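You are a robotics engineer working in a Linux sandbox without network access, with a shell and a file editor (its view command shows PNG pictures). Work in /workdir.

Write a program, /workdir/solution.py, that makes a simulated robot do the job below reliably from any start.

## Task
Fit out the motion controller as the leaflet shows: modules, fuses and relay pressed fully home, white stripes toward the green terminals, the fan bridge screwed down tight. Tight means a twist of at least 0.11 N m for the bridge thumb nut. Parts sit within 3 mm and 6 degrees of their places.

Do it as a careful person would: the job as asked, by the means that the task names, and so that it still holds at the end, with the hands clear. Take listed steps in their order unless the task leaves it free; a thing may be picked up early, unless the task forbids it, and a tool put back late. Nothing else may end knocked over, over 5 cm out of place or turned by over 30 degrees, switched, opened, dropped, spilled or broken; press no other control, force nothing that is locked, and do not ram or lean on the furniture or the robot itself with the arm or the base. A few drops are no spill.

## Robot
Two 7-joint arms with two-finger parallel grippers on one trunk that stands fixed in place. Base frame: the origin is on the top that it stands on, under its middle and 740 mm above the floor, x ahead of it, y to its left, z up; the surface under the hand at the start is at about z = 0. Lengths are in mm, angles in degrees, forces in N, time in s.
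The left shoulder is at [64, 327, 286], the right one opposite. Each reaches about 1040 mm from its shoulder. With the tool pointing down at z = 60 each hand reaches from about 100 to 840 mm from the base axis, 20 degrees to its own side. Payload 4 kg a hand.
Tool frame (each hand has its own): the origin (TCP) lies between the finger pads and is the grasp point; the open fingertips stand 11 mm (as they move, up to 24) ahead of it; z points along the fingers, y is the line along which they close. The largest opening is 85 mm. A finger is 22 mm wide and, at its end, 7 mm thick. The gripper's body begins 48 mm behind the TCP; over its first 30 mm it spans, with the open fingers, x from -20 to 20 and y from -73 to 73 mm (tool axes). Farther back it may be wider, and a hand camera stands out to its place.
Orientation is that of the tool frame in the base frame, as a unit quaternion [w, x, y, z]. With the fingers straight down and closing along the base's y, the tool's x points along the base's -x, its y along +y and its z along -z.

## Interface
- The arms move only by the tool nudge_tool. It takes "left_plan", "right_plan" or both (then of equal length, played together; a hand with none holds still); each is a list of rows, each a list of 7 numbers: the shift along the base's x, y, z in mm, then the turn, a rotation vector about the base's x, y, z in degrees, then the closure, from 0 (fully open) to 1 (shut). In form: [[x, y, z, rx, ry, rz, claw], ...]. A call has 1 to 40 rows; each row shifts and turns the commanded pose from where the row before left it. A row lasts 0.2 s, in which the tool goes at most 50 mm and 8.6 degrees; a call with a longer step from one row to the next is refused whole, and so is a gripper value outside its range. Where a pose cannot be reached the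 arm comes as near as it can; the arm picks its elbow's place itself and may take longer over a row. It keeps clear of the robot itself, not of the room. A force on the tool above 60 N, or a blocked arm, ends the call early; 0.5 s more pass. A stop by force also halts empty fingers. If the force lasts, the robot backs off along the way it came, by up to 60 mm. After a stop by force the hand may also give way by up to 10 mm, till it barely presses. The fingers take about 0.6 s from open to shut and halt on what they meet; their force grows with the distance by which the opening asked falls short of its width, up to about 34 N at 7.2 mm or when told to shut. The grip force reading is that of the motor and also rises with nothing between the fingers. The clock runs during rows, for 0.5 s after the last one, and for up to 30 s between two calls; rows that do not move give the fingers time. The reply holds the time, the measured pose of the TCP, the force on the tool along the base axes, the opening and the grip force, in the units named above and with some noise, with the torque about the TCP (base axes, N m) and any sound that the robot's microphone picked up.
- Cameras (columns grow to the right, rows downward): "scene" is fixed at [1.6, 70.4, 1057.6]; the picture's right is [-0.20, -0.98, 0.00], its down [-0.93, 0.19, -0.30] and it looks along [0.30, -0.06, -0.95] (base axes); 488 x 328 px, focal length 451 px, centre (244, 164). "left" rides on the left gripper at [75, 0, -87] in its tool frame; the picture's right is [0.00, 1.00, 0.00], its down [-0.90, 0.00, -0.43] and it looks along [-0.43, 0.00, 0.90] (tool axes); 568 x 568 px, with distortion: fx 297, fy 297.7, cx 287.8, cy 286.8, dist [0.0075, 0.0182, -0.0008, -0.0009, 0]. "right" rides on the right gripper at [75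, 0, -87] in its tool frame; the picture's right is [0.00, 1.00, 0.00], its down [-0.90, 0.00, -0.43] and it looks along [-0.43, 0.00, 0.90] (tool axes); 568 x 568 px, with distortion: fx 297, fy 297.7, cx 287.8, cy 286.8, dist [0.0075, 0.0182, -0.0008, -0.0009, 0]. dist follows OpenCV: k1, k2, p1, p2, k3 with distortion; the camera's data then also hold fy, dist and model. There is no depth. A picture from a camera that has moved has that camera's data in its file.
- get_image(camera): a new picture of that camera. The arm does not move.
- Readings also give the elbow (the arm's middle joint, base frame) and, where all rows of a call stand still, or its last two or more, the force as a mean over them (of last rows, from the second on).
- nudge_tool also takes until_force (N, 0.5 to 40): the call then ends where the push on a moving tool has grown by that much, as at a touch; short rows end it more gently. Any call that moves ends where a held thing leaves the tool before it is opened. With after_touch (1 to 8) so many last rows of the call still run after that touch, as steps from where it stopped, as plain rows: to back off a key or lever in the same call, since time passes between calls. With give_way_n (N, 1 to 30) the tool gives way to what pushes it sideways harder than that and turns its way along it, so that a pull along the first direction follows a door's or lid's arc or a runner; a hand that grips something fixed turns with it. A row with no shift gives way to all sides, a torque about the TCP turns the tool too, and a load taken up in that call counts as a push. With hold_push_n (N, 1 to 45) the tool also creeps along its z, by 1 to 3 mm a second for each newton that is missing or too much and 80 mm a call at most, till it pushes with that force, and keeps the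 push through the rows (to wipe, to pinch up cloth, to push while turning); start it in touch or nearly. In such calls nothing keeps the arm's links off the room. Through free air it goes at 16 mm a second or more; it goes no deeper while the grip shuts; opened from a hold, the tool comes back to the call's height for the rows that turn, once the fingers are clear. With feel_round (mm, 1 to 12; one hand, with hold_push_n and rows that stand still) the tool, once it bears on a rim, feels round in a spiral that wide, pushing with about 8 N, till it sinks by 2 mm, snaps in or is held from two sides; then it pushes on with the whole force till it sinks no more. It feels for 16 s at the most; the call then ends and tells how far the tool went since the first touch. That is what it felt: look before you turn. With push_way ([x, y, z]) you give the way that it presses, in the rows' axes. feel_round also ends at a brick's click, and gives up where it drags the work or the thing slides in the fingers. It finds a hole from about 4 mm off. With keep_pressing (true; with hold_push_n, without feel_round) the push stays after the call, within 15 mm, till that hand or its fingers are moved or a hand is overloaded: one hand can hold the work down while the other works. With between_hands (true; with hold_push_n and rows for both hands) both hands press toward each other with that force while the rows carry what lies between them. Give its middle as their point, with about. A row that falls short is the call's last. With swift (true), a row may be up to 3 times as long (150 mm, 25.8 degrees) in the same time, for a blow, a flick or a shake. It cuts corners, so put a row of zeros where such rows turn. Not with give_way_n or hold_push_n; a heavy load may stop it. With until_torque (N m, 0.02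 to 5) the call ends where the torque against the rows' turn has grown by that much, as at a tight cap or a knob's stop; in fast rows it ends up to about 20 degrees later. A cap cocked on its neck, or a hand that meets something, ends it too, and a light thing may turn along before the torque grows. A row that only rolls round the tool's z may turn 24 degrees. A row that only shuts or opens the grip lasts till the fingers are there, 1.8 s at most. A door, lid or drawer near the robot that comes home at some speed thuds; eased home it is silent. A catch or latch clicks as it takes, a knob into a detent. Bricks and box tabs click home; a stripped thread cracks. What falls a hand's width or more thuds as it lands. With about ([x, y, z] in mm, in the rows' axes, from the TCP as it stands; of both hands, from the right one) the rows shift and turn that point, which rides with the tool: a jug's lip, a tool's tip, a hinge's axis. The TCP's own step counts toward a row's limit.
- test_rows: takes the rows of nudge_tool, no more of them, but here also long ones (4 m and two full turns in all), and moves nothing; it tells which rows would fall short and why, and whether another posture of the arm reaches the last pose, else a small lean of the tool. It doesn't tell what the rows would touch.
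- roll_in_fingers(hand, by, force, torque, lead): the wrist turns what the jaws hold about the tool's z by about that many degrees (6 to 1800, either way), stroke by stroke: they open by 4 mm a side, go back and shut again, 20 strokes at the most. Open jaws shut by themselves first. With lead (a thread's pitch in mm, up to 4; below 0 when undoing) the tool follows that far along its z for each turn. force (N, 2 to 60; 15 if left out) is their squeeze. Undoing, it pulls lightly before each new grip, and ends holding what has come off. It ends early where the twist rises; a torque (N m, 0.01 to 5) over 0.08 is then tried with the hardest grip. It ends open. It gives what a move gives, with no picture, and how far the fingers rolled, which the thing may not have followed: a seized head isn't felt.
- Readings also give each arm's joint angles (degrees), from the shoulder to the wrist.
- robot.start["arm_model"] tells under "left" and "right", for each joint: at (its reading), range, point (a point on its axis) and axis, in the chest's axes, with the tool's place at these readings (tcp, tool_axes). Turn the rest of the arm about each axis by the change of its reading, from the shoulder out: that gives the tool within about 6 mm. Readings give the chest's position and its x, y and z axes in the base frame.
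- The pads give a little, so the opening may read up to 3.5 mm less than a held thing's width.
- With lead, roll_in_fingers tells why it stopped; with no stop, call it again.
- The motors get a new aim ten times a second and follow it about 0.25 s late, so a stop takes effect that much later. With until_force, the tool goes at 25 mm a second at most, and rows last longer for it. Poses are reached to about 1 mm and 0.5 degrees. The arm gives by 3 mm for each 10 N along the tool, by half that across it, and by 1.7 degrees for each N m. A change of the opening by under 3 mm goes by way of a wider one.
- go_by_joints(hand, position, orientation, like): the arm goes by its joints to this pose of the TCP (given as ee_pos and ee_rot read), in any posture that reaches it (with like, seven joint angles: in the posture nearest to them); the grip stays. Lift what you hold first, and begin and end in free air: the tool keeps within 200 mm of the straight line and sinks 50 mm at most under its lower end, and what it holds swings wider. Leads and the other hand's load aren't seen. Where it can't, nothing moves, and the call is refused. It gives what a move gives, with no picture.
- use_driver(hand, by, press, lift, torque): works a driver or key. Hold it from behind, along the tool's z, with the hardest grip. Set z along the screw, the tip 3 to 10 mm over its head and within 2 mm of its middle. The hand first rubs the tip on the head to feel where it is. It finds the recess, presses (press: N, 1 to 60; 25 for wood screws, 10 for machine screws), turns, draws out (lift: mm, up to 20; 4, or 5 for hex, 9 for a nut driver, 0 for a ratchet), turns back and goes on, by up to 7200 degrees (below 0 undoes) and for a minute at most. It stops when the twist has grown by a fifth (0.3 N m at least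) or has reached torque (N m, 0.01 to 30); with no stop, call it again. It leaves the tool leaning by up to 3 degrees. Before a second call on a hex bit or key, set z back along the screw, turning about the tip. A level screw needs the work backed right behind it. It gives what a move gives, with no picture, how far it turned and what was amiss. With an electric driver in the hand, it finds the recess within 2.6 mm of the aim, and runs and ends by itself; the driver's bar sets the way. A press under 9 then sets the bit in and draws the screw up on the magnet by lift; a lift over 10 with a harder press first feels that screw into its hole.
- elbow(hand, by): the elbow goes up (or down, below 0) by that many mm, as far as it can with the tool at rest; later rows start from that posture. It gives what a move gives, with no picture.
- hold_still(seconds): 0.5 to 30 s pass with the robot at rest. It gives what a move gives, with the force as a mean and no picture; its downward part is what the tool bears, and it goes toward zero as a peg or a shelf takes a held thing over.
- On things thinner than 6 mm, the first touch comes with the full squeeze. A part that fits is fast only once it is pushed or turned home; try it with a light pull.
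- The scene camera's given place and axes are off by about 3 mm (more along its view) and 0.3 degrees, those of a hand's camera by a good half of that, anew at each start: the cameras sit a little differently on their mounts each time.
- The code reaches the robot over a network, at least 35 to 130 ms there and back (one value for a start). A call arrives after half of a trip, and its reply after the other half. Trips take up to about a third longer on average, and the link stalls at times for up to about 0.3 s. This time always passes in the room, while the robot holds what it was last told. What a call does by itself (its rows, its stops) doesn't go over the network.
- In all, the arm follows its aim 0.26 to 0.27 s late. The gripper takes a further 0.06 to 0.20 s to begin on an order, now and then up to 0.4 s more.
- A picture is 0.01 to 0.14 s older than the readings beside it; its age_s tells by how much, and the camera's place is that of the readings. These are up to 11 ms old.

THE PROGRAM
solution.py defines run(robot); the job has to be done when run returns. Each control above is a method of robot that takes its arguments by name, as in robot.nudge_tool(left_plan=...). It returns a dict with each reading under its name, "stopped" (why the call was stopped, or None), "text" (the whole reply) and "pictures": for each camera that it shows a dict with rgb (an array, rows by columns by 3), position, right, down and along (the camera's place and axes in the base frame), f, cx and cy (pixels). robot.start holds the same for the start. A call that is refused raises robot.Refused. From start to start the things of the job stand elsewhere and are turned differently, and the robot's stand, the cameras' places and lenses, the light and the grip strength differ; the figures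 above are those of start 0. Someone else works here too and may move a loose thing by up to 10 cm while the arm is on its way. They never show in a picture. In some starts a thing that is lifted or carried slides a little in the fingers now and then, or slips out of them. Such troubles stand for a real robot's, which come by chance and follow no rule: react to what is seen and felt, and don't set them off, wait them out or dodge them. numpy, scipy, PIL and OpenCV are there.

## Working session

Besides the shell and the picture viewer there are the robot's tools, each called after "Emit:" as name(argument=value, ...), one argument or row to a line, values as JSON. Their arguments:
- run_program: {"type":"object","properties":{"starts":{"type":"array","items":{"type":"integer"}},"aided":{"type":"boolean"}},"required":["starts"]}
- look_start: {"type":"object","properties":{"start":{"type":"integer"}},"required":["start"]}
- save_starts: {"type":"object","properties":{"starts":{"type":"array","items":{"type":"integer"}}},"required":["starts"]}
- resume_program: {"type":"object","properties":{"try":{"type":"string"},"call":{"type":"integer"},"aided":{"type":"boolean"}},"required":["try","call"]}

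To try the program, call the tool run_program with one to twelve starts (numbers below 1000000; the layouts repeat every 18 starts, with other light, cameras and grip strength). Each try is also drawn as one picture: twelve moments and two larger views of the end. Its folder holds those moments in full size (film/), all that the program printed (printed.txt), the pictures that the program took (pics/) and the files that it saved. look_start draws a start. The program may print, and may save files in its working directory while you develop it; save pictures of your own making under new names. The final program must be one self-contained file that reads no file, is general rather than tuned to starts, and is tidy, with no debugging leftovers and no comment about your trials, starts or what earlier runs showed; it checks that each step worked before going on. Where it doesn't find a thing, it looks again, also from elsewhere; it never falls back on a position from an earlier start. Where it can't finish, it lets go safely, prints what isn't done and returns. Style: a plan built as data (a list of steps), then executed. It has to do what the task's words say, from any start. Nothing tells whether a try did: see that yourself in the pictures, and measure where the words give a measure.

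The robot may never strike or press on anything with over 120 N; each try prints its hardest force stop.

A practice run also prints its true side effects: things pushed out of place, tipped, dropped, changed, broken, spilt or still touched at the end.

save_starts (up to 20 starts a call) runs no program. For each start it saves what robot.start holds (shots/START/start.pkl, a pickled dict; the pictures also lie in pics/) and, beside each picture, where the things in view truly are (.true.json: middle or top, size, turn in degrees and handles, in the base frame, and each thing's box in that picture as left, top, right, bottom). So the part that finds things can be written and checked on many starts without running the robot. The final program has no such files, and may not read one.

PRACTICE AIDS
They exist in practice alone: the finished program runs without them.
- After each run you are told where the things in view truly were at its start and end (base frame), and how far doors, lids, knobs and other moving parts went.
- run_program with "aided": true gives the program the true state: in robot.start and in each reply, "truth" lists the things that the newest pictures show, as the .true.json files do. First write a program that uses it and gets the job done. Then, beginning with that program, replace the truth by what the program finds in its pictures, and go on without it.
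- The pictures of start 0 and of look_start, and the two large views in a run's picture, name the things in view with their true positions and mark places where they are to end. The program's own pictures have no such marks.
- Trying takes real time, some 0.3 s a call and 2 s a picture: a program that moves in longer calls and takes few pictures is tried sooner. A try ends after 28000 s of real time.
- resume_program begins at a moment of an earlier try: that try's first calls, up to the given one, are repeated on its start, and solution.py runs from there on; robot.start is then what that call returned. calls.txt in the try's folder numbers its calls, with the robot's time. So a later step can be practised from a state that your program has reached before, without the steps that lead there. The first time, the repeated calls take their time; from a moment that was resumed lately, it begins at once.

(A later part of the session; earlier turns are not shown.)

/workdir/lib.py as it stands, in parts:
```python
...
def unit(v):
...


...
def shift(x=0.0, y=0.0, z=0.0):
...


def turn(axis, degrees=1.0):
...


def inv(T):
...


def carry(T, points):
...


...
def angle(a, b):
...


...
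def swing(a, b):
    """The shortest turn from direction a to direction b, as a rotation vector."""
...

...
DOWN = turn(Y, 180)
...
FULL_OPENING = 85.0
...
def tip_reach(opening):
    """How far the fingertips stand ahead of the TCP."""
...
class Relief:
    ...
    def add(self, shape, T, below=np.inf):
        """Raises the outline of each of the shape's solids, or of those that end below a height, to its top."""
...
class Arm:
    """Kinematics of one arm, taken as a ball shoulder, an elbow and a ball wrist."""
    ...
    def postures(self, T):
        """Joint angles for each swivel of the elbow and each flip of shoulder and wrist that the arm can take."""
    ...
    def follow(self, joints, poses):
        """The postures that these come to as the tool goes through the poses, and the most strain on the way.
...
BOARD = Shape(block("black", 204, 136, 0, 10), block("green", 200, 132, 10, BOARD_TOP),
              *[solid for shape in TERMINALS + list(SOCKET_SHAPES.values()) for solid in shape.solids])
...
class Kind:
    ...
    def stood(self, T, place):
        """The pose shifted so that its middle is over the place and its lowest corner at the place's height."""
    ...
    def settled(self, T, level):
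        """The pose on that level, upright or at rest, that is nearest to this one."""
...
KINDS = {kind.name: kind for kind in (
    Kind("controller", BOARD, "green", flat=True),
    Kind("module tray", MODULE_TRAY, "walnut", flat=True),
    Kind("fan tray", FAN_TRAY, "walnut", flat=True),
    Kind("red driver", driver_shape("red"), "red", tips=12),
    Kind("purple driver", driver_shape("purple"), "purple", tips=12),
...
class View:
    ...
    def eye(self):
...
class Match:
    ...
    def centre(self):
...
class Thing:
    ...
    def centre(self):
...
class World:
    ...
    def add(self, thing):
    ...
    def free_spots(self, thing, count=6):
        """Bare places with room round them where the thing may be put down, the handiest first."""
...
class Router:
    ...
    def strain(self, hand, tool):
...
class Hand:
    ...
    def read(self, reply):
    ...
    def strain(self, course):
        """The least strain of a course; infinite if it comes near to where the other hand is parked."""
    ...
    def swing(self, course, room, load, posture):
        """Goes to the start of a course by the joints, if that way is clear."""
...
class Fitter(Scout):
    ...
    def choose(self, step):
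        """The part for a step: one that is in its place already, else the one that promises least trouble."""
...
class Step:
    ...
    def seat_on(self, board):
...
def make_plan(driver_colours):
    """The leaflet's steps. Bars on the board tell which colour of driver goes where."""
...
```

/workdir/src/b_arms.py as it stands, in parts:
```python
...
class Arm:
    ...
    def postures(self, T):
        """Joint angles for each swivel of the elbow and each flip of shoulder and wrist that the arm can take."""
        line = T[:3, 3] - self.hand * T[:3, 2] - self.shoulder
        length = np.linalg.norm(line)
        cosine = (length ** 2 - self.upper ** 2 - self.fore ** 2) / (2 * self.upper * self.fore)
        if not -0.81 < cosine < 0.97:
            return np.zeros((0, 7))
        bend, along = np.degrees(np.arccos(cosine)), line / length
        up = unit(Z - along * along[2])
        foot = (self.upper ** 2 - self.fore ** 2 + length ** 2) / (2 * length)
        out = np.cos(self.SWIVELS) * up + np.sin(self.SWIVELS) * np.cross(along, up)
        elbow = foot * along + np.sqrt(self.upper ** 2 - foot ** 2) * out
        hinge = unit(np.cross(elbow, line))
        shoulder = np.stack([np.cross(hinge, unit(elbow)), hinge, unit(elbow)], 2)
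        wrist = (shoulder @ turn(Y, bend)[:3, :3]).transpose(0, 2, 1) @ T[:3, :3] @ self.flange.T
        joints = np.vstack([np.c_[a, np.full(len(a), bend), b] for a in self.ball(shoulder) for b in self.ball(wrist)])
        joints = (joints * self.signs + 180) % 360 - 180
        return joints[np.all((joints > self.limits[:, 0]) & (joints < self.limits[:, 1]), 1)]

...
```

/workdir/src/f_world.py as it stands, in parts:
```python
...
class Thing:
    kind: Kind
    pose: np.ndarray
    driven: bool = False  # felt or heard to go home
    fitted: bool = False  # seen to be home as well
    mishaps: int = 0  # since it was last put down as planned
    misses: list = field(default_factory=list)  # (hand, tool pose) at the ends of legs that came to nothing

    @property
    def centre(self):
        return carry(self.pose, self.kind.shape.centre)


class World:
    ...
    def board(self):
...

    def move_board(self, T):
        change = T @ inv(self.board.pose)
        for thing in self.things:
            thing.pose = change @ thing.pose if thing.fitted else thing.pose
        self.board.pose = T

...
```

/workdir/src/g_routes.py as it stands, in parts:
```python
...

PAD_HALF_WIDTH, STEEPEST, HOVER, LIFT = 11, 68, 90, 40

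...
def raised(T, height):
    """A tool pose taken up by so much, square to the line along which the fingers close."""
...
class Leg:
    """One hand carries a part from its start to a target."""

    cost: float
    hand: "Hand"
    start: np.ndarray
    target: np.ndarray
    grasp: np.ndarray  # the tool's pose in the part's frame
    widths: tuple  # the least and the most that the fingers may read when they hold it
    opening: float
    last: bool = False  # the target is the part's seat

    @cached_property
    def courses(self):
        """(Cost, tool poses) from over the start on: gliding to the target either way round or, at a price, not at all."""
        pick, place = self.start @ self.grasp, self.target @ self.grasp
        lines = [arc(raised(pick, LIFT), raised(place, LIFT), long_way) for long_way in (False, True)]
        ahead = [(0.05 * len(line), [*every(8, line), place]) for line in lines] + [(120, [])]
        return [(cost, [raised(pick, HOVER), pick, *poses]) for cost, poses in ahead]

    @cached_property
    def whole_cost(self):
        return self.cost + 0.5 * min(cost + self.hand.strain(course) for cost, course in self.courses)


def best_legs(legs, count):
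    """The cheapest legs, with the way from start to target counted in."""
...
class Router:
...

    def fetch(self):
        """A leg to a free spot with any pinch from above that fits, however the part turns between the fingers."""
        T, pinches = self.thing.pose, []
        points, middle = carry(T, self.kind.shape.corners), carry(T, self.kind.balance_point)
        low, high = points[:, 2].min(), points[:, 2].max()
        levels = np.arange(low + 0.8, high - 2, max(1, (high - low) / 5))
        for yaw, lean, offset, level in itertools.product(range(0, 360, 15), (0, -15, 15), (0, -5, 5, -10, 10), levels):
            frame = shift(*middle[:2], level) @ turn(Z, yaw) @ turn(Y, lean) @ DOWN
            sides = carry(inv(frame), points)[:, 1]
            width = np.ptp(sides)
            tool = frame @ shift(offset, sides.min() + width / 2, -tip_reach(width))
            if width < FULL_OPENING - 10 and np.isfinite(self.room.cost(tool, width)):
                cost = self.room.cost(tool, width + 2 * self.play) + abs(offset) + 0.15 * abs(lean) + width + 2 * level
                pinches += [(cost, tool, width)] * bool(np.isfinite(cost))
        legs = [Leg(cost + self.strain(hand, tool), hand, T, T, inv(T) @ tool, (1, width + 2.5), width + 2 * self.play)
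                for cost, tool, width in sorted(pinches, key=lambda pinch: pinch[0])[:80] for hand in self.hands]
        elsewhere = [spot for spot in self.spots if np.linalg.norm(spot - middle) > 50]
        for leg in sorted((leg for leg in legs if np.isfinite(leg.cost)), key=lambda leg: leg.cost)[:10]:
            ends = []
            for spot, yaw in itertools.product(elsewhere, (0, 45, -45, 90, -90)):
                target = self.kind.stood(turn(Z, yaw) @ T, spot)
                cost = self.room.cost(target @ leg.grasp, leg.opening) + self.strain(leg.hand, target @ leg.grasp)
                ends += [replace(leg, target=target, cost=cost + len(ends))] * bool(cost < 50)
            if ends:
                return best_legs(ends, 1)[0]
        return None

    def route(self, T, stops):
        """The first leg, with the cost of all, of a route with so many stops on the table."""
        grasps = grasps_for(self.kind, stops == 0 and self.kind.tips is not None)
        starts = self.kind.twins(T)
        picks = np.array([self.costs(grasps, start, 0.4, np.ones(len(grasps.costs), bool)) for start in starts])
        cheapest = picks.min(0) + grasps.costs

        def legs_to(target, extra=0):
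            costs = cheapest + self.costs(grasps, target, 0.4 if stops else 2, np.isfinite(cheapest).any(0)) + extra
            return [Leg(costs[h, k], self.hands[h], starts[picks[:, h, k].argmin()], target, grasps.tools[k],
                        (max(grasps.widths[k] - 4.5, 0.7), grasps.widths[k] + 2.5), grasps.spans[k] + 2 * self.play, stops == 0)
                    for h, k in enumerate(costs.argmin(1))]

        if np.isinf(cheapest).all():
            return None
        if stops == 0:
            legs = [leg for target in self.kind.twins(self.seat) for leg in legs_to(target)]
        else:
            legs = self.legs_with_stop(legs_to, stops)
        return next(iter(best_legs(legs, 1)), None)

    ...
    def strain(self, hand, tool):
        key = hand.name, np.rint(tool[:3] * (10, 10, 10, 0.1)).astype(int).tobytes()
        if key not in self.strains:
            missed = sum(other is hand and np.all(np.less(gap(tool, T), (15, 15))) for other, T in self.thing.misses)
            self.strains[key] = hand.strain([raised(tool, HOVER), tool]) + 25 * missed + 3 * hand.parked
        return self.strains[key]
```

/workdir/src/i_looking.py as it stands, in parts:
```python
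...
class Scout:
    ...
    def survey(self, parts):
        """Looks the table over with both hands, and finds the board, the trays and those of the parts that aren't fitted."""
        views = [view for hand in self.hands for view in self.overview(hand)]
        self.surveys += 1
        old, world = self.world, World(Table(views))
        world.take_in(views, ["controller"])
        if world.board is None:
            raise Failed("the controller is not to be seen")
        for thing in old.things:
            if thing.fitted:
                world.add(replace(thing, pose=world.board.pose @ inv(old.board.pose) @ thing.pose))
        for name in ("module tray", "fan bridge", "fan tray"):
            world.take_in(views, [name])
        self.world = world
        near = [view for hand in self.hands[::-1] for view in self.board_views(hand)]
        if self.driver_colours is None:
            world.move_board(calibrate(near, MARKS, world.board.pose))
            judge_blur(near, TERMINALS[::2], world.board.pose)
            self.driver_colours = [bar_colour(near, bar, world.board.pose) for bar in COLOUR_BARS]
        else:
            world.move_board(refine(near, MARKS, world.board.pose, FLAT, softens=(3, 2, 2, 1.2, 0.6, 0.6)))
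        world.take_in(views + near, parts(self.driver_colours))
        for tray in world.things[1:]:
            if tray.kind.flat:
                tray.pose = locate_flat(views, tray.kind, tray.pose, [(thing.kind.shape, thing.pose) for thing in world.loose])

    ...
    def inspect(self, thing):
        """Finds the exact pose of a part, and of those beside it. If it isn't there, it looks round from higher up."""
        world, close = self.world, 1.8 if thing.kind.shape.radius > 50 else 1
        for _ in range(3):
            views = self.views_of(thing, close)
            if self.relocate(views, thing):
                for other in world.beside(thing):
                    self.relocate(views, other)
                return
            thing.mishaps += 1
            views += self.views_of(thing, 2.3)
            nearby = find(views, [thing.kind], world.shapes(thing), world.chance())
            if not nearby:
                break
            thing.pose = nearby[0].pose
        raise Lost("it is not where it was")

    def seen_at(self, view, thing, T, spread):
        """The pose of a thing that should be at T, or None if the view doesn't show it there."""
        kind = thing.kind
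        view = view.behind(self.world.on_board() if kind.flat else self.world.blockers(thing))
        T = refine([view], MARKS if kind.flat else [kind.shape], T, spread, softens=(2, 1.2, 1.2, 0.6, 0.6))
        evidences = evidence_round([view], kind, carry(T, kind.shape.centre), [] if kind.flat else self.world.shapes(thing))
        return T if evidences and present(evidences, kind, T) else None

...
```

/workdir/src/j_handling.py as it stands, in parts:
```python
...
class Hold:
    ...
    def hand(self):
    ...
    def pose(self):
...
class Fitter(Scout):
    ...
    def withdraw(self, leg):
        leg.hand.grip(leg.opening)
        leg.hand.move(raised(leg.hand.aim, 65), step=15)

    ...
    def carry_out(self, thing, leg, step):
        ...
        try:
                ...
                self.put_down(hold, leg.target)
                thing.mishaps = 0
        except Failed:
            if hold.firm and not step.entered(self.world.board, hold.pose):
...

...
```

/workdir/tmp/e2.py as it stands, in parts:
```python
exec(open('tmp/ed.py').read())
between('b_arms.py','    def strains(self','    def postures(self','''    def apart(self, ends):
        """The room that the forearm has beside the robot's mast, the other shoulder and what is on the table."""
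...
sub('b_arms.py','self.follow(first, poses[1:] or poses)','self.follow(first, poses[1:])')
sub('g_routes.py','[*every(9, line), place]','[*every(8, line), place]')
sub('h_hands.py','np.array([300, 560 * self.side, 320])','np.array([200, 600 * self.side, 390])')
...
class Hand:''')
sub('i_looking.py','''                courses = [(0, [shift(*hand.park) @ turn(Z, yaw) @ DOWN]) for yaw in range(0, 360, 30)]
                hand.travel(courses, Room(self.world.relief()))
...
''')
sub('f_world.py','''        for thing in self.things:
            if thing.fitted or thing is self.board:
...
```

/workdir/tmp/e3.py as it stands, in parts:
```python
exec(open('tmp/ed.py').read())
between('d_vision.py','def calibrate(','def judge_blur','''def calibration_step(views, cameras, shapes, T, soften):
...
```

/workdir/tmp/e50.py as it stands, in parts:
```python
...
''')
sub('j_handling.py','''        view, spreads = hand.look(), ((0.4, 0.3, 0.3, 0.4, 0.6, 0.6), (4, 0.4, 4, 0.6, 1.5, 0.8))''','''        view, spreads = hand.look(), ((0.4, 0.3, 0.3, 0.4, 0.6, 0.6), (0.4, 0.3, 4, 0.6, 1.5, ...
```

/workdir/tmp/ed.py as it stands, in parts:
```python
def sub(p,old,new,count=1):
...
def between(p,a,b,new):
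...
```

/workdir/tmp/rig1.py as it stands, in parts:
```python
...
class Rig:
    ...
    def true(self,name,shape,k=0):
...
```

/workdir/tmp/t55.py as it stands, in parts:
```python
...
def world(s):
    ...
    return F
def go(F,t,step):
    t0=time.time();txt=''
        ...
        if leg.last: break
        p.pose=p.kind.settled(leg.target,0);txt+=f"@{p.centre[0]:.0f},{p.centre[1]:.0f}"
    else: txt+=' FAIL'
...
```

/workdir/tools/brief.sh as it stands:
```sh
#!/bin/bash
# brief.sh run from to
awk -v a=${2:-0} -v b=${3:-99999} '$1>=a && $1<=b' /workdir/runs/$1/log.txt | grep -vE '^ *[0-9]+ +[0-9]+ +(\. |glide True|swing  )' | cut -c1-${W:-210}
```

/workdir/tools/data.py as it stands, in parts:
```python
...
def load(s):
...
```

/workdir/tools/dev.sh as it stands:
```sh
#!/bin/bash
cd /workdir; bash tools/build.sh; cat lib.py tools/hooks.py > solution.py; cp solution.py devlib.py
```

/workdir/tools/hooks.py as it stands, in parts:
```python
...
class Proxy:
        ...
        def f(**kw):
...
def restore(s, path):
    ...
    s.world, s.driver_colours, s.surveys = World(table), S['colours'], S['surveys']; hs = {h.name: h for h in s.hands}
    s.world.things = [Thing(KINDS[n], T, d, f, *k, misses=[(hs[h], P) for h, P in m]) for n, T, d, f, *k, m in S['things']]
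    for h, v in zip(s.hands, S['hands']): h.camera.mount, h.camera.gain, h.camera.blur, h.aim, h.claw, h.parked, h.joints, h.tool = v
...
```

```bash
cd /workdir; cat > tmp/t57.py <<'EOF'
import sys;sys.path.insert(0,'tmp')
from t55 import *
np.set_printoptions(suppress=True, linewidth=200, precision=1)
F=world(15)
for h in F.hands:
    print(h.arm.shoulder,h.arm.upper,h.arm.fore,h.arm.limits[3])
    for z in (53,143):
        T=shift(293,-341,z)@DOWN;j=h.arm.postures(T);print(z,np.linalg.norm(T[:3,3]+(0,0,h.arm.hand)-h.arm.shoulder),len(j),j[:1],h.arm.follow(j,[])[1][:13],h.strain([T]))
print([ (s,world(s).hands[0].arm.shoulder) for s in (0,1,6,15,16)])
for r in ('017_start33','017_start19'):
    st=pickle.load(open(f'runs/{r}/start.pkl','rb'));print(r,st['chest position'],Arm(st['arm_model']['left'],st['chest position']).shoulder)
EOF
OMP_NUM_THREADS=1 python tmp/t57.py; tools/brief.sh 017_start33 | head -20
```

```text
[ 60.1 330.1 285.8] 420.7828560802687 314.2980887146251 [  2. 145.]
53 714.493185346853 49 [[ 60.5  78.1 -61.6  27.5  59.5  88.2  95.5]] [33.5 33.  32.3 31.6 30.8 29.9 29.  29.9 38.1 45.5 51.7 56.6 60.1] 29.039825958410233
143 729.6619177022192 49 [[ 65.4  73.8 -61.4  14.1  58.6  99.1 102.1]] [72.3 69.8 67.5 65.6 64.  62.8 62.1 62.8 64.  65.6 67.5 69.8 72.3] 62.14846298689719
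[  60.1 -329.9  285.8] 420.75709344732815 314.32876641725045 [  2. 145.]
53 245.45572766410967 0 [] [] inf
143 286.6260965474062 48 [[  60.7   46.3  103.1  137.1  -50.    66.8 -106.9]] [16.3 14.4 12.1  9.4  6.4 25.  36.   9.5  9.4 12.1 14.4 16.3 36.2] 6.4488791628630935
[(0, array([ 60. , 330.1, 285.9])), (1, array([ 60. , 330.1, 286. ])), (6, array([ 60.1, 330. , 285.7])), (15, array([ 60.1, 330.1, 285.8])), (16, array([ 59.9, 330. , 285.9]))]
017_start33 [0.1, -0.0, 285.8] [ 60.1 330.  285.8]
017_start19 [-0.1, 0.0, 285.7] [ 59.9 330.  285.7]
  88    163 survey 81s ['red', 'purple', 'red', 'purple', 'purple'] [('controller', [331.0, -253.0]), ('module tray', [340.0, -9.0]), ('fan bridge', [256.0, -452.0]), ('fan tray', [369.0, -484.0]), ('processor'
  88    163 ===== red driver (axis 1 socket) 195 MB real 715 cpu 82
 100    206 locate red driver q2.3 a0.00 [ 452.  -203.8   11.1] T0 yaw136 | err [0.  0.2 0.1] true T0 yaw136.0 3s
 100    206 leg left to [396. 195.   0.] c2+1 tilts 0,0 w1-18 o23.4 grasp [ 0.   0.  24.9] 10103s
```

Emit:
look_start(
  start=15,
)

```text
time_s: 0.0
left_ee_pos: [375.7, -15.3, 263.8]
left_ee_rot: [0.0, 0.0, 1.0, 0.0]
left_wrist_force: [-0.6, -0.5, 0.1]
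left_torque: [0.01, -0.01, 0.01]
left_width: 85.0
left_gripper_force: 0.1
left_joint angles: [35.3, 25.1, -18.4, 83.9, 8.1, 72.3, 125.4]
left_elbow: [209.3, 230.4, 670.1]
right_ee_pos: [367.1, -529.7, 325.7]
right_ee_rot: [0.0, 0.0, 1.0, 0.0]
right_wrist_force: [-0.1, -0.3, 0.0]
right_torque: [-0.02, -0.01, -0.02]
right_width: 85.0
right_gripper_force: 0.1
right_joint angles: [-9.1, 8.1, 28.4, 95.0, -3.9, 77.8, -142.0]
right_elbow: [121.5, -346.1, 700.1]
chest position: [0.1, 0.1, 285.8]
chest axes: [[1.0, 0.0, 0.0], [0.0, 1.0, 0.0], [0.0, 0.0, 1.0]]
pictures: runs/018_start15/pics/000_scene.png, runs/018_start15/pics/000_right.png, runs/018_start15/pics/000_left.png
```

```bash
cd /workdir; python - <<'EOF'
exec(open('tmp/ed.py').read())
sub('b_arms.py','-0.81 < cosine < 0.97','-0.81 < cosine < 0.99')
sub('g_routes.py','hand.strain([raised(tool, HOVER), tool]) + 25','hand.strain([raised(tool, RETREAT), tool]) + 25')
sub('g_routes.py','PAD_HALF_WIDTH, STEEPEST, HOVER, LIFT = 11, 68, 90, 40','PAD_HALF_WIDTH, STEEPEST = 11, 68\nHOVER, LIFT, RETREAT = 90, 40, 65  # heights of the hand: for a last look, with a part, and after letting go')
sub('j_handling.py','raised(leg.hand.aim, 65)','raised(leg.hand.aim, RETREAT)')
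EOF
tools/dev.sh; cat > tmp/t57.py <<'EOF'
import sys,json;sys.path.insert(0,'tmp')
from t55 import *
np.set_printoptions(suppress=True, linewidth=200, precision=1)
for s in (8,14):
    F=world(s);print([(t.kind.name,t.centre.round().tolist(),round(angle(t.pose[:3,2],Z)),round(np.degrees(np.arctan2(t.pose[1,0],t.pose[0,0])))) for t in F.world.things if t.kind.name in('fan bridge','radio','fan tray','module tray')])
    J=json.load(open(f'shots/{s}/pics/000_scene.true.json'));J=J if isinstance(J,list) else J['things']
    print([(t['name'],t['centre'],t.get('tilt'),t.get('yaw')) for t in J if any(k in t['name'] for k in('bridge','radio','tray')) and 'nut' not in t['name']])
EOF
OMP_NUM_THREADS=1 python tmp/t57.py; OMP_NUM_THREADS=1 python tmp/t55.py 15 6
```

```text
[('module tray', [340.0, 89.0, 8.0], 0, -90), ('fan bridge', [208.0, -409.0, 21.0], 98, 97), ('fan tray', [355.0, -375.0, 10.0], 0, -90), ('radio', [459.0, 80.0, 12.0], 69, -118)]
[('fan bridge', [189.0, -385.0, 8.0], 0, 96.0), ('radio module', [463.0, 80.0, 10.0], 0, -117.0)]
[('module tray', [340.0, 90.0, 8.0], 0, -90), ('fan bridge', [250.0, -446.0, 29.0], 98, -41), ('fan tray', [355.0, -375.0, 10.0], 0, -90), ('radio', [231.0, -455.0, 10.0], 180, -20)]
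[('fan bridge', [242.0, -459.0, 13.0], 14, 139.0), ('radio module', [407.0, -9.0, 18.0], 0, 27.0)]
15 blue fuse: lT87[0,0]c11+3zF@354,195 rT87[3,3]c62+3@354,195 rT87[47,-40]c39+6 10s; spacer: rT0[0,0]c94+24@321,195 lT0[0,0]c64+15 14s; thumb nut: lT0[20,20]c141+3@282,195 lT0[0,0]c108+22 9s
6 
```

```bash
cd /workdir; cat > tmp/t58.py <<'EOF'
import sys;sys.path.insert(0,'tmp')
from t55 import *
s=int(sys.argv[1]);F=world(s);W=F.world;rng=np.random.default_rng(s);seen=set()
for step in make_plan(['red','purple','red','purple','purple']):
    try: t=F.choose(step)
    except Failed: continue
    if step.part not in seen and step.part not in('purple driver','yellow fuse'):
        seen.add(step.part);tilts=set()
        for rest in t.kind.rests:
            tilt=round(angle(rest[:3,2],Z))
            if tilt in tilts or (tilt==0 and 'fuse' not in step.part): continue
            tilts.add(tilt);spots=W.free_spots(t)
            t.pose=t.kind.stood(turn(Z,rng.uniform(0,360))@rest,spots[rng.integers(len(spots))]);t.mishaps=0
            print(s,t.centre[:2].round(),go(F,t,step)[0],flush=True)
    t.pose=step.seat_on(W.board);t.fitted=True
EOF
export OMP_NUM_THREADS=1; (timeout 570 python tmp/t58.py 3 > tmp/o1.txt 2>&1 & timeout 570 python tmp/t58.py 16 > tmp/o2.txt 2>&1; wait); cat tmp/o1.txt tmp/o2.txt
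```

```text
3 [342. 351.] red driver: lT97[-13,-13]c144+0@411,315 rT97[-27,58]c70+32@414,312 lT0[0,0]c17+1 11s
3 [366. 348.] red driver: lT108[-2,-2]c102+2@423,300 lT108[58,-38]c74+5@420,303 lT0[0,0]c17+3 12s
3 [420. 303.] red driver: lT180[-30,42]c130+10@420,303 lT108[-38,58]c75+26@420,303 lT0[0,0]c17+3 6s
3 [420. 303.] blue fuse: rT87[57,-30]c55+9 3s
3 [366. 348.] blue fuse: lT89[0,0]c2+3F@423,300 rT89[-29,60]c79+22 25s
3 [420. 303.] blue fuse: lT180[0,0]c7+0F@420,393 lT180[0,0]c2+0F@411,315 lT180[0,0]c7+0F@420,393 lT180[0,0]c2+0F@411,315 lT180[0,0]c7+0F@420,393 lT180[0,0]c2+0F@411,315 FAIL 156s
3 [366. 348.] relay: lT90[-30,60]c58+5@369,345 lT0[0,0]c10+5 2s
3 [297. 354.] relay: lT180[-40,50]c98+9@426,294 lT90[-30,60]c51+4@420,303 lT0[0,0]c8+4 6s
3 [354. 357.] radio: lT69[39,-30]c53+4@354,294 lT0[0,0]c15+4 4s
3 [321. 357.] radio: rT107[13,13]c128+1@324,294 lT107[-37,58]c83+17@324,294 rT0[0,0]c15+4 7s
3 [429. 357.] radio: lT121[61,-48]c89+8@420,294 lT0[0,0]c10+3 1s
3 [348. 294.] radio: lT122[0,0]c4+4F@420,294 lT122[62,-48]c101+5@417,294 lT0[0,0]c10+4 4s
3 [456. 354.] radio: lT180[50,-23]c126+7@420,294 rT107[-37,58]c73+14@417,294 lT0[0,0]c10+3 5s
3 [354. 294.] processor: lT69[49,-20]c46+6@354,294 lT0[0,0]c15+3 6s
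3 [249. 357.] processor: rT90[60,-30]c49+62@282,294 rT0[0,0]c13+2 3s
3 [354. 294.] processor: rT115[5,5]c132+1@354,294 lT115[65,-38]c99+8@354,294 lT0[0,0]c15+4 7s
3 [321. 357.] processor: lT180[-30,35]c198+8@324,294 rT115[65,-38]c135+21@324,294 rT0[0,0]c12+5 4s
3 [357. 294.] spacer: lT90[-10,-10]c130+0@420,327 rT90[-30,60]c77+34@414,294 lT0[0,0]c15+2 11s
3 [288. 315.] fan bridge: rT98[0,0]c37+12zF@363,315 lT98[0,0]c2+4zF@420,357 lT98[0,0]c7+0zF@477,348 lT98[0,0]c2+0zF@420,315 lT98[0,0]c7+0zF@414,387 lT98[0,0]c4+1zF@405,315 FAIL 8s
3 [402. 315.] fan bridge: lT180[0,0]c8+1F@414,384 lT180[0,0]c3+1F@405,315 lT180[0,0]c7+1F@417,384 lT180[0,0]c3+1F@408,315 lT180[0,0]c7+1F@420,384 lT180[0,0]c3+1F@411,315 FAIL 10s
3 [ 180. -123.] thumb nut: lT47[47,0]c22+7 0s
3 [ 183. -108.] thumb nut: lT90[-10,68]c111+19@282,294 rT0[0,0]c16+2 2s
3 [243. 354.] thumb nut: rT179[59,-30]c172+17@282,294 lT90[-40,50]c62+60@285,294 rT0[0,0]c15+2 16s
16 [ 372. -378.] red driver: rT97[-37,48]c83+6@369,-378 rT0[0,0]c20+4 4s
16 [ 432. -402.] red driver: rT108[2,2]c148+4@375,-444 rT108[58,-38]c73+29@357,-378 rT0[0,0]c21+3 18s
16 [ 354. -378.] red driver: rT180[40,-32]c200+4@420,-390 lT108[-38,58]c89+72@414,-381 rT0[0,0]c17+1 21s
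16 [ 300. -372.] blue fuse: rT87[23,23]c145+8@372,-378 rT87[67,-20]c87+21 6s
16 [ 372. -378.] blue fuse: rT89[0,0]c2+2F@435,-402 rT89[0,0]c7+0F@489,-357 rT89[0,0]c2+0F@420,-381 rT89[0,0]c7+0F@486,-360 rT89[0,0]c2+0F@420,-381 rT89[0,0]c7+0F@486,-360 FAIL 154s
16 [ 510. -105.] blue fuse: rT180[-30,63]c182+8@510,-99 rT87[-3,-3]c127+3@378,-378 rT87[67,-20]c87+21 14s
16 [375. 543.] relay: lT90[50,-40]c91+10@375,543 lT0[0,0]c27+27 3s
16 [420. 597.] relay: lT180[-30,60]c112+4@399,540 lT90[60,-30]c75+6@396,540 lT0[0,0]c28+16 4s
16 [420. 606.] radio: lT69[29,-40]c127+4@396,540 lT0[0,0]c36+60 3s
16 [252. 528.] radio: lT107[-13,-13]c220+1@444,528 lT107[-37,58]c172+20@408,606 lT0[0,0]c36+60 7s
16 [411. 609.] radio: lT121[61,-48]c172+9@387,543 lT0[0,0]c36+60 1s
16 [315. 528.] radio: lT122[0,0]c2+2F@375,543 lT122[0,0]c2+0F@420,597 lT122[0,0]c2+0F@399,540 lT122[0,0]c3+2F@408,609 lT122[0,0]c2+0F@384,543 lT122[0,0]c2+0F@405,609 FAIL 18s
16 [474. 597.] radio: lT180[-20,53]c216+3@420,537 lT107[-37,58]c168+4@414,537 lT0[0,0]c36+60 9s
16 [408. 537.] processor: lT69[59,-10]c126+9@408,537 lT0[0,0]c42+60 5s
16 [195. 543.] processor: lT90[60,-30]c140+6@375,543 lT0[0,0]c42+60 3s
16 [306. 525.] processor: lT115[-45,58]c181+9@303,525 lT0[0,0]c45+61 1s
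16 [477. 591.] processor: lT180[40,-25]c223+4@348,534 lT115[-45,58]c170+13@420,597 lT0[0,0]c42+60 10s
16 [ 300. -372.] spacer: rT90[20,20]c112+7@438,-402 rT90[-30,60]c55+15@420,-381 rT0[0,0]c15+2 14s
16 [ 468. -318.] fan bridge: rT98[0,0]c2+0zF@420,-330 rT98[0,0]c9+2zF@462,-381 rT98[0,0]c2+0zF@420,-330 rT98[0,0]c7+0zF@462,-381 rT98[0,0]c2+0zF@420,-330 rT98[0,0]c7+0zF@462,-381 FAIL 9s
16 [ 486. -306.] fan bridge: rT180[0,0]c2+0F@420,-330 rT180[0,0]c7+0F@465,-381 rT180[0,0]c2+0F@420,-330 rT180[0,0]c7+0F@465,-381 rT180[0,0]c2+0F@420,-330 rT180[0,0]c7+0F@465,-381 FAIL 13s
16 [ 282. -312.] thumb nut: rT47[47,0]c31+5 0s
16 [ 381. -399.] thumb nut: rT90[-10,68]c87+6@378,-378 rT0[0,0]c16+3 3s
16 [ 309. -378.] thumb nut: rT179[61,-30]c160+24@297,-312 lT90[-10,68]c98+18@354,-381 rT0[0,0]c19+4 11s
```

```bash
cd /workdir; python - <<'EOF'
exec(open('tmp/ed.py').read())
between('g_routes.py','    def fetch(self)','    def route(self','''    def pinches(self):
        """The best (cost, tool pose, width) with which the fingers get round the part from above, however it then turns."""
        T, pinches = self.thing.pose, []
        points, middle = carry(T, self.kind.shape.corners), carry(T, self.kind.balance_point)
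        low, high = points[:, 2].min(), points[:, 2].max()
        levels = np.arange(low + 0.8, high - 2, max(1, (high - low) / 5))
        for yaw, lean, offset, level in itertools.product(range(0, 360, 15), (0, -15, 15), (0, -5, 5, -10, 10), levels):
            frame = shift(*middle[:2], level) @ turn(Z, yaw) @ turn(Y, lean) @ DOWN
            sides = carry(inv(frame), points)[:, 1]
            width = np.ptp(sides)
            tool = frame @ shift(offset, sides.min() + width / 2, -tip_reach(width))
            if width < FULL_OPENING - 10 and np.isfinite(self.room.cost(tool, width)):
                cost = self.room.cost(tool, width + 2 * self.play) + abs(offset) + 0.15 * abs(lean) + width + 2 * level
                pinches += [(cost, tool, width)] * bool(np.isfinite(cost))
        return sorted(pinches, key=lambda pinch: pinch[0])[:80]

    def fetch(self):
        """A leg to a free spot. A part that lies on its side in the open already is let go aslant, to tip over."""
        T, tumble = self.thing.pose, self.thing.fetched and angle(self.thing.pose[:3, 2], Z) > 10
        legs = [Leg(cost + self.strain(hand, tool), hand, T, T, inv(T) @ tool, (1, width + 2.5), width + 2 * self.play, routed=False)
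                for cost, tool, width in self.pinches() for hand in self.hands]
        spots = [spot + 10 * tumble * Z for spot in self.spots if np.linalg.norm(spot - self.thing.centre) > 50]
        for leg in sorted((leg for leg in legs if np.isfinite(leg.cost)), key=lambda leg: leg.cost)[:10]:
            across, ends = np.cross((T @ leg.grasp)[:3, 1], Z), []
            for spot, yaw, slant in itertools.product(spots, (0, 45, -45, 90, -90), (40, -40) if tumble else (0,)):
                target = self.kind.stood(turn(Z, yaw) @ turn(across, slant) @ T, spot)
                cost = self.room.cost(target @ leg.grasp, leg.opening) + self.strain(leg.hand, target @ leg.grasp)
                ends += [replace(leg, target=target, cost=cost + len(ends) + angle(target[:3, 2], Z))] * bool(cost < 50)
            if ends:
                return best_legs(ends, 1)[0]
        return None

''')
sub('g_routes.py','''    last: bool = False  # the target is the part's seat
''','''    last: bool = False  # the target is the part's seat
    routed: bool = True  # the way on from the target is known
''')
sub('f_world.py','''    mishaps: int = 0 ''','''    fetched: bool = False  # last put down only to get it into the open
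    mishaps: int = 0 ''')
sub('j_handling.py','''                thing.mishaps = 0
''','''                thing.mishaps, thing.fetched = 0, not leg.routed
''')
sub('f_world.py','''    def move_board(self''','''    def over_board(self):
        parts = [thing for thing in self.things if not thing.kind.flat]
        return [part for part in parts if np.all(np.abs(carry(inv(self.board.pose), part.centre)[:2]) < BOARD.high[:2])]

    def move_board(self''')
sub('i_looking.py','''        for thing in old.things:
            if thing.fitted:
                world.add(replace(thing, pose=world.board.pose @ inv(old.board.pose) @ thing.pose))
''','''        for thing in old.over_board():
            world.add(replace(thing, pose=world.board.pose @ inv(old.board.pose) @ thing.pose))
''')
sub('i_looking.py','''            thing.pose = nearby[0].pose
        raise Lost''','''            thing.pose = nearby[0].pose
        world.things.remove(thing)
        raise Lost''')
s=open('tools/hooks.py').read()
s=s.replace("Thing(KINDS[n], T, d, f, *k, misses","Thing(KINDS[n], T, d, f, False, *k, misses")
open('tools/hooks.py','w').write(s)
s=open('tmp/t55.py').read()
s=s.replace("p.pose=p.kind.settled(leg.target,0);","p.pose=p.kind.settled(fall(p.kind,leg.target),0);p.fetched=not leg.routed;").replace("def go(F","""def fall(k,T):
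    up,P=T[2,:3],k.shape.corners-k.balance_point
    for _ in range(400): f=P[np.argmin(P@up)];up=unit(up+.01*unit(f-up*(f@up)+1e-9))
    return turn(swing(T[:3,:3]@up+1e-9*X,Z))@T@np.eye(4) if angle(up,T[2,:3])<3 else shift(*carry(T,k.shape.centre))@turn(swing(T[:3,:3]@up,Z))@shift(*-carry(T,k.shape.centre))@T
def go(F""").replace("return turn(swing(T[:3,:3]@up+1e-9*X,Z))@T@np.eye(4) if","return T if")
open('tmp/t55.py','w').write(s)
EOF
tools/dev.sh; sed -i 's/if tilt in tilts or/if (step.part,tilt) not in (("blue fuse",89),("blue fuse",180),("fan bridge",98),("fan bridge",180),("radio",122)) or tilt in tilts or/; s/t.mishaps=0/t.mishaps=0;t.fetched=False/' tmp/t58.py;  export OMP_NUM_THREADS=1; (timeout 570 python tmp/t58.py 3 > tmp/o1.txt 2>&1 & timeout 570 python tmp/t58.py 16 > tmp/o2.txt 2>&1; wait); cat tmp/o1.txt tmp/o2.txt
```

```text
3 [366. 348.] blue fuse: lT89[-29,60]c40+60 2s
3 [423. 300.] blue fuse: lT180[0,0]c187+0F@420,393 lT180[0,40]c151+2F@411,315 rT87[57,-30]c50+8 48s
3 [321. 294.] radio: lT122[62,-48]c110+13@321,294 rT0[0,0]c14+5 2s
3 [ 423. -594.] fan bridge: rT98[0,0]c114+3zF@303,315 rT98[0,40]c78+9zF@516,285 lT0[0,0]c9+1 3s
3 [348. 315.] fan bridge: lT180[0,0]c182+4F@420,315 FAIL 4s
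16 [408. 537.] blue fuse: lT89[0,0]c91+0F@405,609 lT89[0,40]c95+2F@387,561 rT87[67,-20]c82+17 43s
16 [456. 531.] blue fuse: lT180[-30,63]c228+16@408,606 lT87[-3,-3]c154+4@390,555 rT87[67,-20]c77+60 11s
16 [408. 537.] radio: lT122[0,0]c123+0F@405,609 lT122[0,40]c118+2F@381,543 lT122[0,40]c119+3F@447,531 lT122[0,40]c118+5F@408,606 lT122[0,40]c119+3F@387,543 lT122[0,40]c117+2F@408,609 FAIL 19s
16 [ 273. -393.] fan bridge: rT98[-15,-15]c101+0zF@282,-333 rT98[-15,-42]c65+2zF@354,-333 rT0[0,0]c15+4 2s
16 [ 351. -333.] fan bridge: rT180[0,0]c182+4F@420,-330 rT180[0,40]c145+0F@345,-333 rT180[0,40]c145+5F@414,-330 rT180[0,40]c145+2F@342,-333 rT180[0,40]c145+6F@411,-333 rT180[0,40]c145+2F@336,-333 FAIL 8s
```

```bash
cd /workdir; for s in 20 35; do echo "== $s"; grep -B9 "FAIL in pick : the fingers met" runs/017_start$s/log.txt | grep -E "locate|leg |until_force|FAIL|seen" | cut -c1-200; done; echo; grep -B16 -A3 "FAIL in advance : it did not slide" runs/017_start29/log.txt | cut -c1-260
```

```text
== 20
== 35

 737   1232    . nudge r {'until_force': 4} [325.5 -16.4  77.6] F [-0.5  0.2  0.4] w 40.2 ['stopped in row 7 (right hand): the force on the tool changed by as muc'] 
 737   1232 lowered [ 0.7 -0.5  8.3]
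 738   1247    . nudge r {'hold_push_n': 9, 'feel_round': 3} [325.5 -17.8  73.4] F [ 0.6  0.3 -0.5] w 40.2 ['the right tool went since the first touch: [0.1, -1.5, -2.8]', 'stopped in row 7 (right hand): it sank and bears again, or is held fro'] 
 739   1248    . nudge r {'until_force': 4} [325.5 -17.8  73.4] F [-0.8  0.3  0.5] w 40.2 ['stopped in row 2 (right hand): the force on the tool changed by as muc'] 
 739   1248 lowered [-0.3 -0.4  4.1]
 740   1265    . nudge r {'hold_push_n': 9, 'feel_round': 3} [324.9 -18.8  72.8] F [-0.3 -3.   7.3] w 40.5 ['the right tool went since the first touch: [-0.8, -1.5, -0.6]'] 
 741   1266    . nudge r {'until_force': 4} [324.7 -18.8  72.8] F [0.3 0.4 1.4] w 40.5 ['stopped in row 2 (right hand): the force on the tool changed by as muc'] 
 741   1266 lowered [-1.7  0.9  3.5]
 742   1283    . nudge r {'hold_push_n': 9, 'feel_round': 3} [323.5 -20.5  72.3] F [-4.4  1.9  7.7] w 40.0 ['the right tool went since the first touch: [-1.2, -1.5, -0.5]'] 
 743   1284    . nudge r {'until_force': 4} [323.8 -20.8  72.4] F [-2.6  0.9  1. ] w 40.0 ['stopped in row 2 (right hand): the force on the tool changed by as muc'] 
 743   1284 lowered [-3.8  2.   3.1]
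 744   1301    . nudge r {'hold_push_n': 9, 'feel_round': 3} [319.9 -20.7  72. ] F [0.4 3.8 7.2] w 40.0 ['the right tool went since the first touch: [-4.0, 0.0, -0.3]'] 
 745   1302    . nudge r {'until_force': 5} [319.6 -21.2  77.7] F [ 0.6  1.9 -0.6] w 40.0 ['stopped in row 3 (right hand): the force on the tool changed by as muc'] 
 745   1302 release [-4.9  6.6  8. ]
 746   1304    . nudge r  [319.6 -21.1  77.7] F [ 0.4 -0.1  1.1] w 48.7  
 747   1305    . nudge r  [320.3 -21.2 143.6] F [ 0.8 -1.   0.1] w 48.7  
 747   1305 FAIL in advance : it did not slide down
 747   1305 ===== fan bridge (both studs) 251 MB real 3336 cpu 308
 748   1307    . nudge r  [320.4 -21.1 143.4] F [-1.   0.1  0.5] w 84.9  
 750   1310    . nudge r  [359.5 -91.4 162.3] F [-0.5  0.8  0.7] w 84.9  
```

```bash
cd /workdir; awk '$1>=715 && $1<=790' runs/017_start29/log.txt | grep -v "  \. nudge r  \[\|go_by\|glide" | cut -c1-230; for s in 20 35; do echo "== $s"; grep -B9 "the fingers met" runs/017_start$s/log.txt | grep -E "locate|leg |until_force|FAIL in adv|seen" | cut -c1-200; done
```

```text
 716   1192    . nudge l  [ 308.2 -172.5  108.5] F [ 0.2 -0.2 -0.7] w 85.2  
 718   1193 locate fan bridge q1.9 a0.00 [ 308.  -352.3   13. ] T4 yaw64 | err [-0.  -0.3  0. ] true T3 yaw-116.0 6s
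 718   1193 leg right last c38+12 tilts 4,0 w36-43 o48.6 grasp [-0.  -0.  28.1] 0s
 720   1207    . nudge l  [298.8 560.2 319.9] F [-0.6  0.5 -0.1] w 85.2  
 725   1213 seen fan bridge [ 0.1 -0.  -0.   0.  -0.  -0.1] q1.8 a0.00
 728   1218    . nudge r {'until_force': 4} [ 308.3 -353.9   33.3] F [-0.9  0.2 -0.7] w 49.4  
 730   1222    . nudge r {'until_force': 5} [ 308.5 -355.1   42.9] F [ 0.4 -0.8 -0.5] w 40.2  
 734   1228    . nudge r {'until_force': 5} [324.2 -15.8  97.2] F [-0.2 -1.2 -0.6] w 40.2  
 735   1228 in hand [-0.5  0.  -0.  -0.1  1.5 -0.1] [323.9 -15.8  77. ] T1 yaw85 | err [-0.1  0.2 -0. ] true T1 yaw-95.0
 735   1228 seen controller [-0.8 -0.4  0.  -0.  -0.   0.1] q2.0 a0.00
 737   1232    . nudge r {'until_force': 4} [325.5 -16.4  77.6] F [-0.5  0.2  0.4] w 40.2 ['stopped in row 7 (right hand): the force on the tool changed by as muc'] 
 737   1232 lowered [ 0.7 -0.5  8.3]
 738   1247    . nudge r {'hold_push_n': 9, 'feel_round': 3} [325.5 -17.8  73.4] F [ 0.6  0.3 -0.5] w 40.2 ['the right tool went since the first touch: [0.1, -1.5, -2.8]', 'stopped in row 7 (right hand): it sank and bears again, o
 739   1248    . nudge r {'until_force': 4} [325.5 -17.8  73.4] F [-0.8  0.3  0.5] w 40.2 ['stopped in row 2 (right hand): the force on the tool changed by as muc'] 
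 739   1248 lowered [-0.3 -0.4  4.1]
 740   1265    . nudge r {'hold_push_n': 9, 'feel_round': 3} [324.9 -18.8  72.8] F [-0.3 -3.   7.3] w 40.5 ['the right tool went since the first touch: [-0.8, -1.5, -0.6]'] 
 741   1266    . nudge r {'until_force': 4} [324.7 -18.8  72.8] F [0.3 0.4 1.4] w 40.5 ['stopped in row 2 (right hand): the force on the tool changed by as muc'] 
 741   1266 lowered [-1.7  0.9  3.5]
 742   1283    . nudge r {'hold_push_n': 9, 'feel_round': 3} [323.5 -20.5  72.3] F [-4.4  1.9  7.7] w 40.0 ['the right tool went since the first touch: [-1.2, -1.5, -0.5]'] 
 743   1284    . nudge r {'until_force': 4} [323.8 -20.8  72.4] F [-2.6  0.9  1. ] w 40.0 ['stopped in row 2 (right hand): the force on the tool changed by as muc'] 
 743   1284 lowered [-3.8  2.   3.1]
 744   1301    . nudge r {'hold_push_n': 9, 'feel_round': 3} [319.9 -20.7  72. ] F [0.4 3.8 7.2] w 40.0 ['the right tool went since the first touch: [-4.0, 0.0, -0.3]'] 
 745   1302    . nudge r {'until_force': 5} [319.6 -21.2  77.7] F [ 0.6  1.9 -0.6] w 40.0 ['stopped in row 3 (right hand): the force on the tool changed by as muc'] 
 745   1302 release [-4.9  6.6  8. ]
 747   1305 FAIL in advance : it did not slide down
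 747   1305 ===== fan bridge (both studs) 251 MB real 3336 cpu 308
 760   1321 locate fan bridge q1.1 a0.00 [319.1 -21.1  53. ] T0 yaw-96 | err [ 0.1 -0.1 -1. ] true T0 yaw-96.0 9s
 760   1321 leg right last c8+0 tilts 0,0 w36-43 o48.6 grasp [-0.  -0.  28.1] 0s
 764   1335 seen fan bridge [ 0.3  0.2 -0.   0.  -0.  -0.1] q1.1 a0.00
 767   1340    . nudge r {'until_force': 4} [319.6 -21.2  73.4] F [0.8 0.  0.1] w 48.8  
 769   1343    . nudge r {'until_force': 5} [319.7 -20.4  83.1] F [-0.8 -1.  -1. ] w 40.0  
 773   1348    . nudge r {'until_force': 5} [323.9 -17.1  96.8] F [ 0.3 -0.2 -0.5] w 40.0  
 774   1348 in hand [-0.4  0.1 -0.3 -0.1  0.6  0.1] [323.8 -17.   76.6] T1 yaw-95 | err [-0.2 -0.  -0.4] true T0 yaw-95.0
 774   1348 seen controller [-0.5 -0.7  0.   0.  -0.   0. ] q1.5 a0.00
 776   1352    . nudge r {'until_force': 4} [323.5 -17.7  85.4] F [0.5 0.  0.3] w 40.0 ['stopped in row 4 (right hand): the force on the tool changed by as muc'] 
 776   1352 lowered [-0.3  0.  16.1]
 777   1359    . nudge r {'hold_push_n': 9, 'feel_round': 3} [321.8 -18.   77.3] F [ 0.6 -0.3  0.3] w 40.0 ['the right tool went since the first touch: [-2.0, -0.8, -8.0]', 'stopped in row 7 (right hand): it sank and bears again, 
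 778   1360    . nudge r {'until_force': 4} [321.7 -18.   77.3] F [-0.8  0.7  0.8] w 40.0 ['stopped in row 2 (right hand): the force on the tool changed by as muc'] 
 778   1360 lowered [ 2.6 -1.8  8.1]
 779   1369    . nudge r {'hold_push_n': 9, 'feel_round': 3} [319.6 -19.7  69.2] F [-0.2  0.4  0.8] w 40.0 ['the right tool went since the first touch: [-2.1, -2.0, -8.2]', 'stopped in row 7 (right hand): it sank and bears again, 
 780   1370    . nudge r {'until_force': 4} [319.6 -19.6  69.2] F [-0.1 -0.2  2.9] w 40.0  
 780   1370 lowered [ 2.  -3.9 -0.1]
 780   1370 release [ 2.8 -4.3 -0.5]
 784   1374 seen controller [-0.6 -0.3  0.   0.   0.  -0.1] q1.5 a0.00
 784   1374 FAIL in advance : the board is not where it was
 789   1386    . nudge l  [396.8 422.8 240.3] F [-0.1  0.6 -0.4] w 85.2  
== 20
 379    728 seen yellow fuse [ 0.3 -0.   0.  -0.  -0.  -0. ] q2.3 a0.00
 382    734    . nudge r {'until_force': 4} [224.3   4.6  33. ] F [-0.4 -0.3  0.4] w 23.0 ['stopped in row 9 (right hand): the force on the tool changed by as muc'] 
 384    737 FAIL in advance : the fingers met something
 401    769 seen yellow fuse [ 0.4 -0.3  0.   0.   0.   0.6] q2.2 a0.00
 404    775    . nudge r {'until_force': 4} [223.9   3.9  32.8] F [-0.9 -0.4  0.8] w 23.5 ['stopped in row 9 (right hand): the force on the tool changed by as muc'] 
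 406    778 FAIL in advance : the fingers met something
 424    819 seen yellow fuse [-0.1 -0.3 -0.   0.   0.   0.4] q2.1 a0.00
 427    825    . nudge l {'until_force': 4} [224.9   1.7  33.2] F [-1.6  0.   0.1] w 23.8 ['stopped in row 9 (left hand): the force on the tool changed by as much'] 
 429    828 FAIL in advance : the fingers met something
 542   1048 seen relay [ 0.3  0.8 -0.  -0.   0.   0.2] q1.8 a0.00
 545   1053    . nudge l {'until_force': 4} [417.9 302.9  35.9] F [ 0.7  0.4 -0.3] w 32.2 ['stopped in row 8 (left hand): the force on the tool changed by as much'] 
 547   1056 FAIL in advance : the fingers met something
 626   1209 seen relay [-0.4  0.4 -0.  -0.  -0.   0.1] q1.4 a0.00
 629   1214    . nudge l {'until_force': 4} [416.5 300.6  38.4] F [-0.4 -0.7 -0.4] w 31.8 ['stopped in row 8 (left hand): the force on the tool changed by as much'] 
 631   1217 FAIL in advance : the fingers met something
== 35
 521    911 seen yellow fuse [-0.   0.2  0.  -0.   0.  -0.2] q2.5 a0.00
 524    916    . nudge l {'until_force': 4} [408.6 184.1  40. ] F [0.  0.9 0.9] w 29.5 ['stops so far: 2', 'stopped in row 9 (left hand): the force on the tool changed by as much'] 
 526    919 FAIL in advance : the fingers met something
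 543    944 seen yellow fuse [-0.  -0.   0.  -0.   0.  -0.5] q2.4 a0.00
 546    949    . nudge l {'until_force': 4} [408.7 185.3  39.9] F [-0.3 -0.9  1.2] w 30.5 ['stops so far: 2', 'stopped in row 9 (left hand): the force on the tool changed by as much'] 
 548    952 FAIL in advance : the fingers met something
 565    977 seen yellow fuse [-0.1 -0.   0.   0.   0.  -0.2] q2.5 a0.00
 568    982    . nudge l {'until_force': 4} [407.7 185.3  40. ] F [-0.4  0.2  0.8] w 31.7 ['stops so far: 2', 'stopped in row 9 (left hand): the force on the tool changed by as much'] 
 570    984 FAIL in advance : the fingers met something
 587   1012 seen yellow fuse [-0.  -0.1  0.   0.   0.   0.1] q2.5 a0.00
 590   1017    . nudge l {'until_force': 4} [408.8 183.7  39.6] F [-0.9  0.9  3.8] w 33.5 ['stops so far: 2', 'stopped in row 9 (left hand): the force on the tool changed by as much'] 
 592   1020 FAIL in advance : the fingers met something
```

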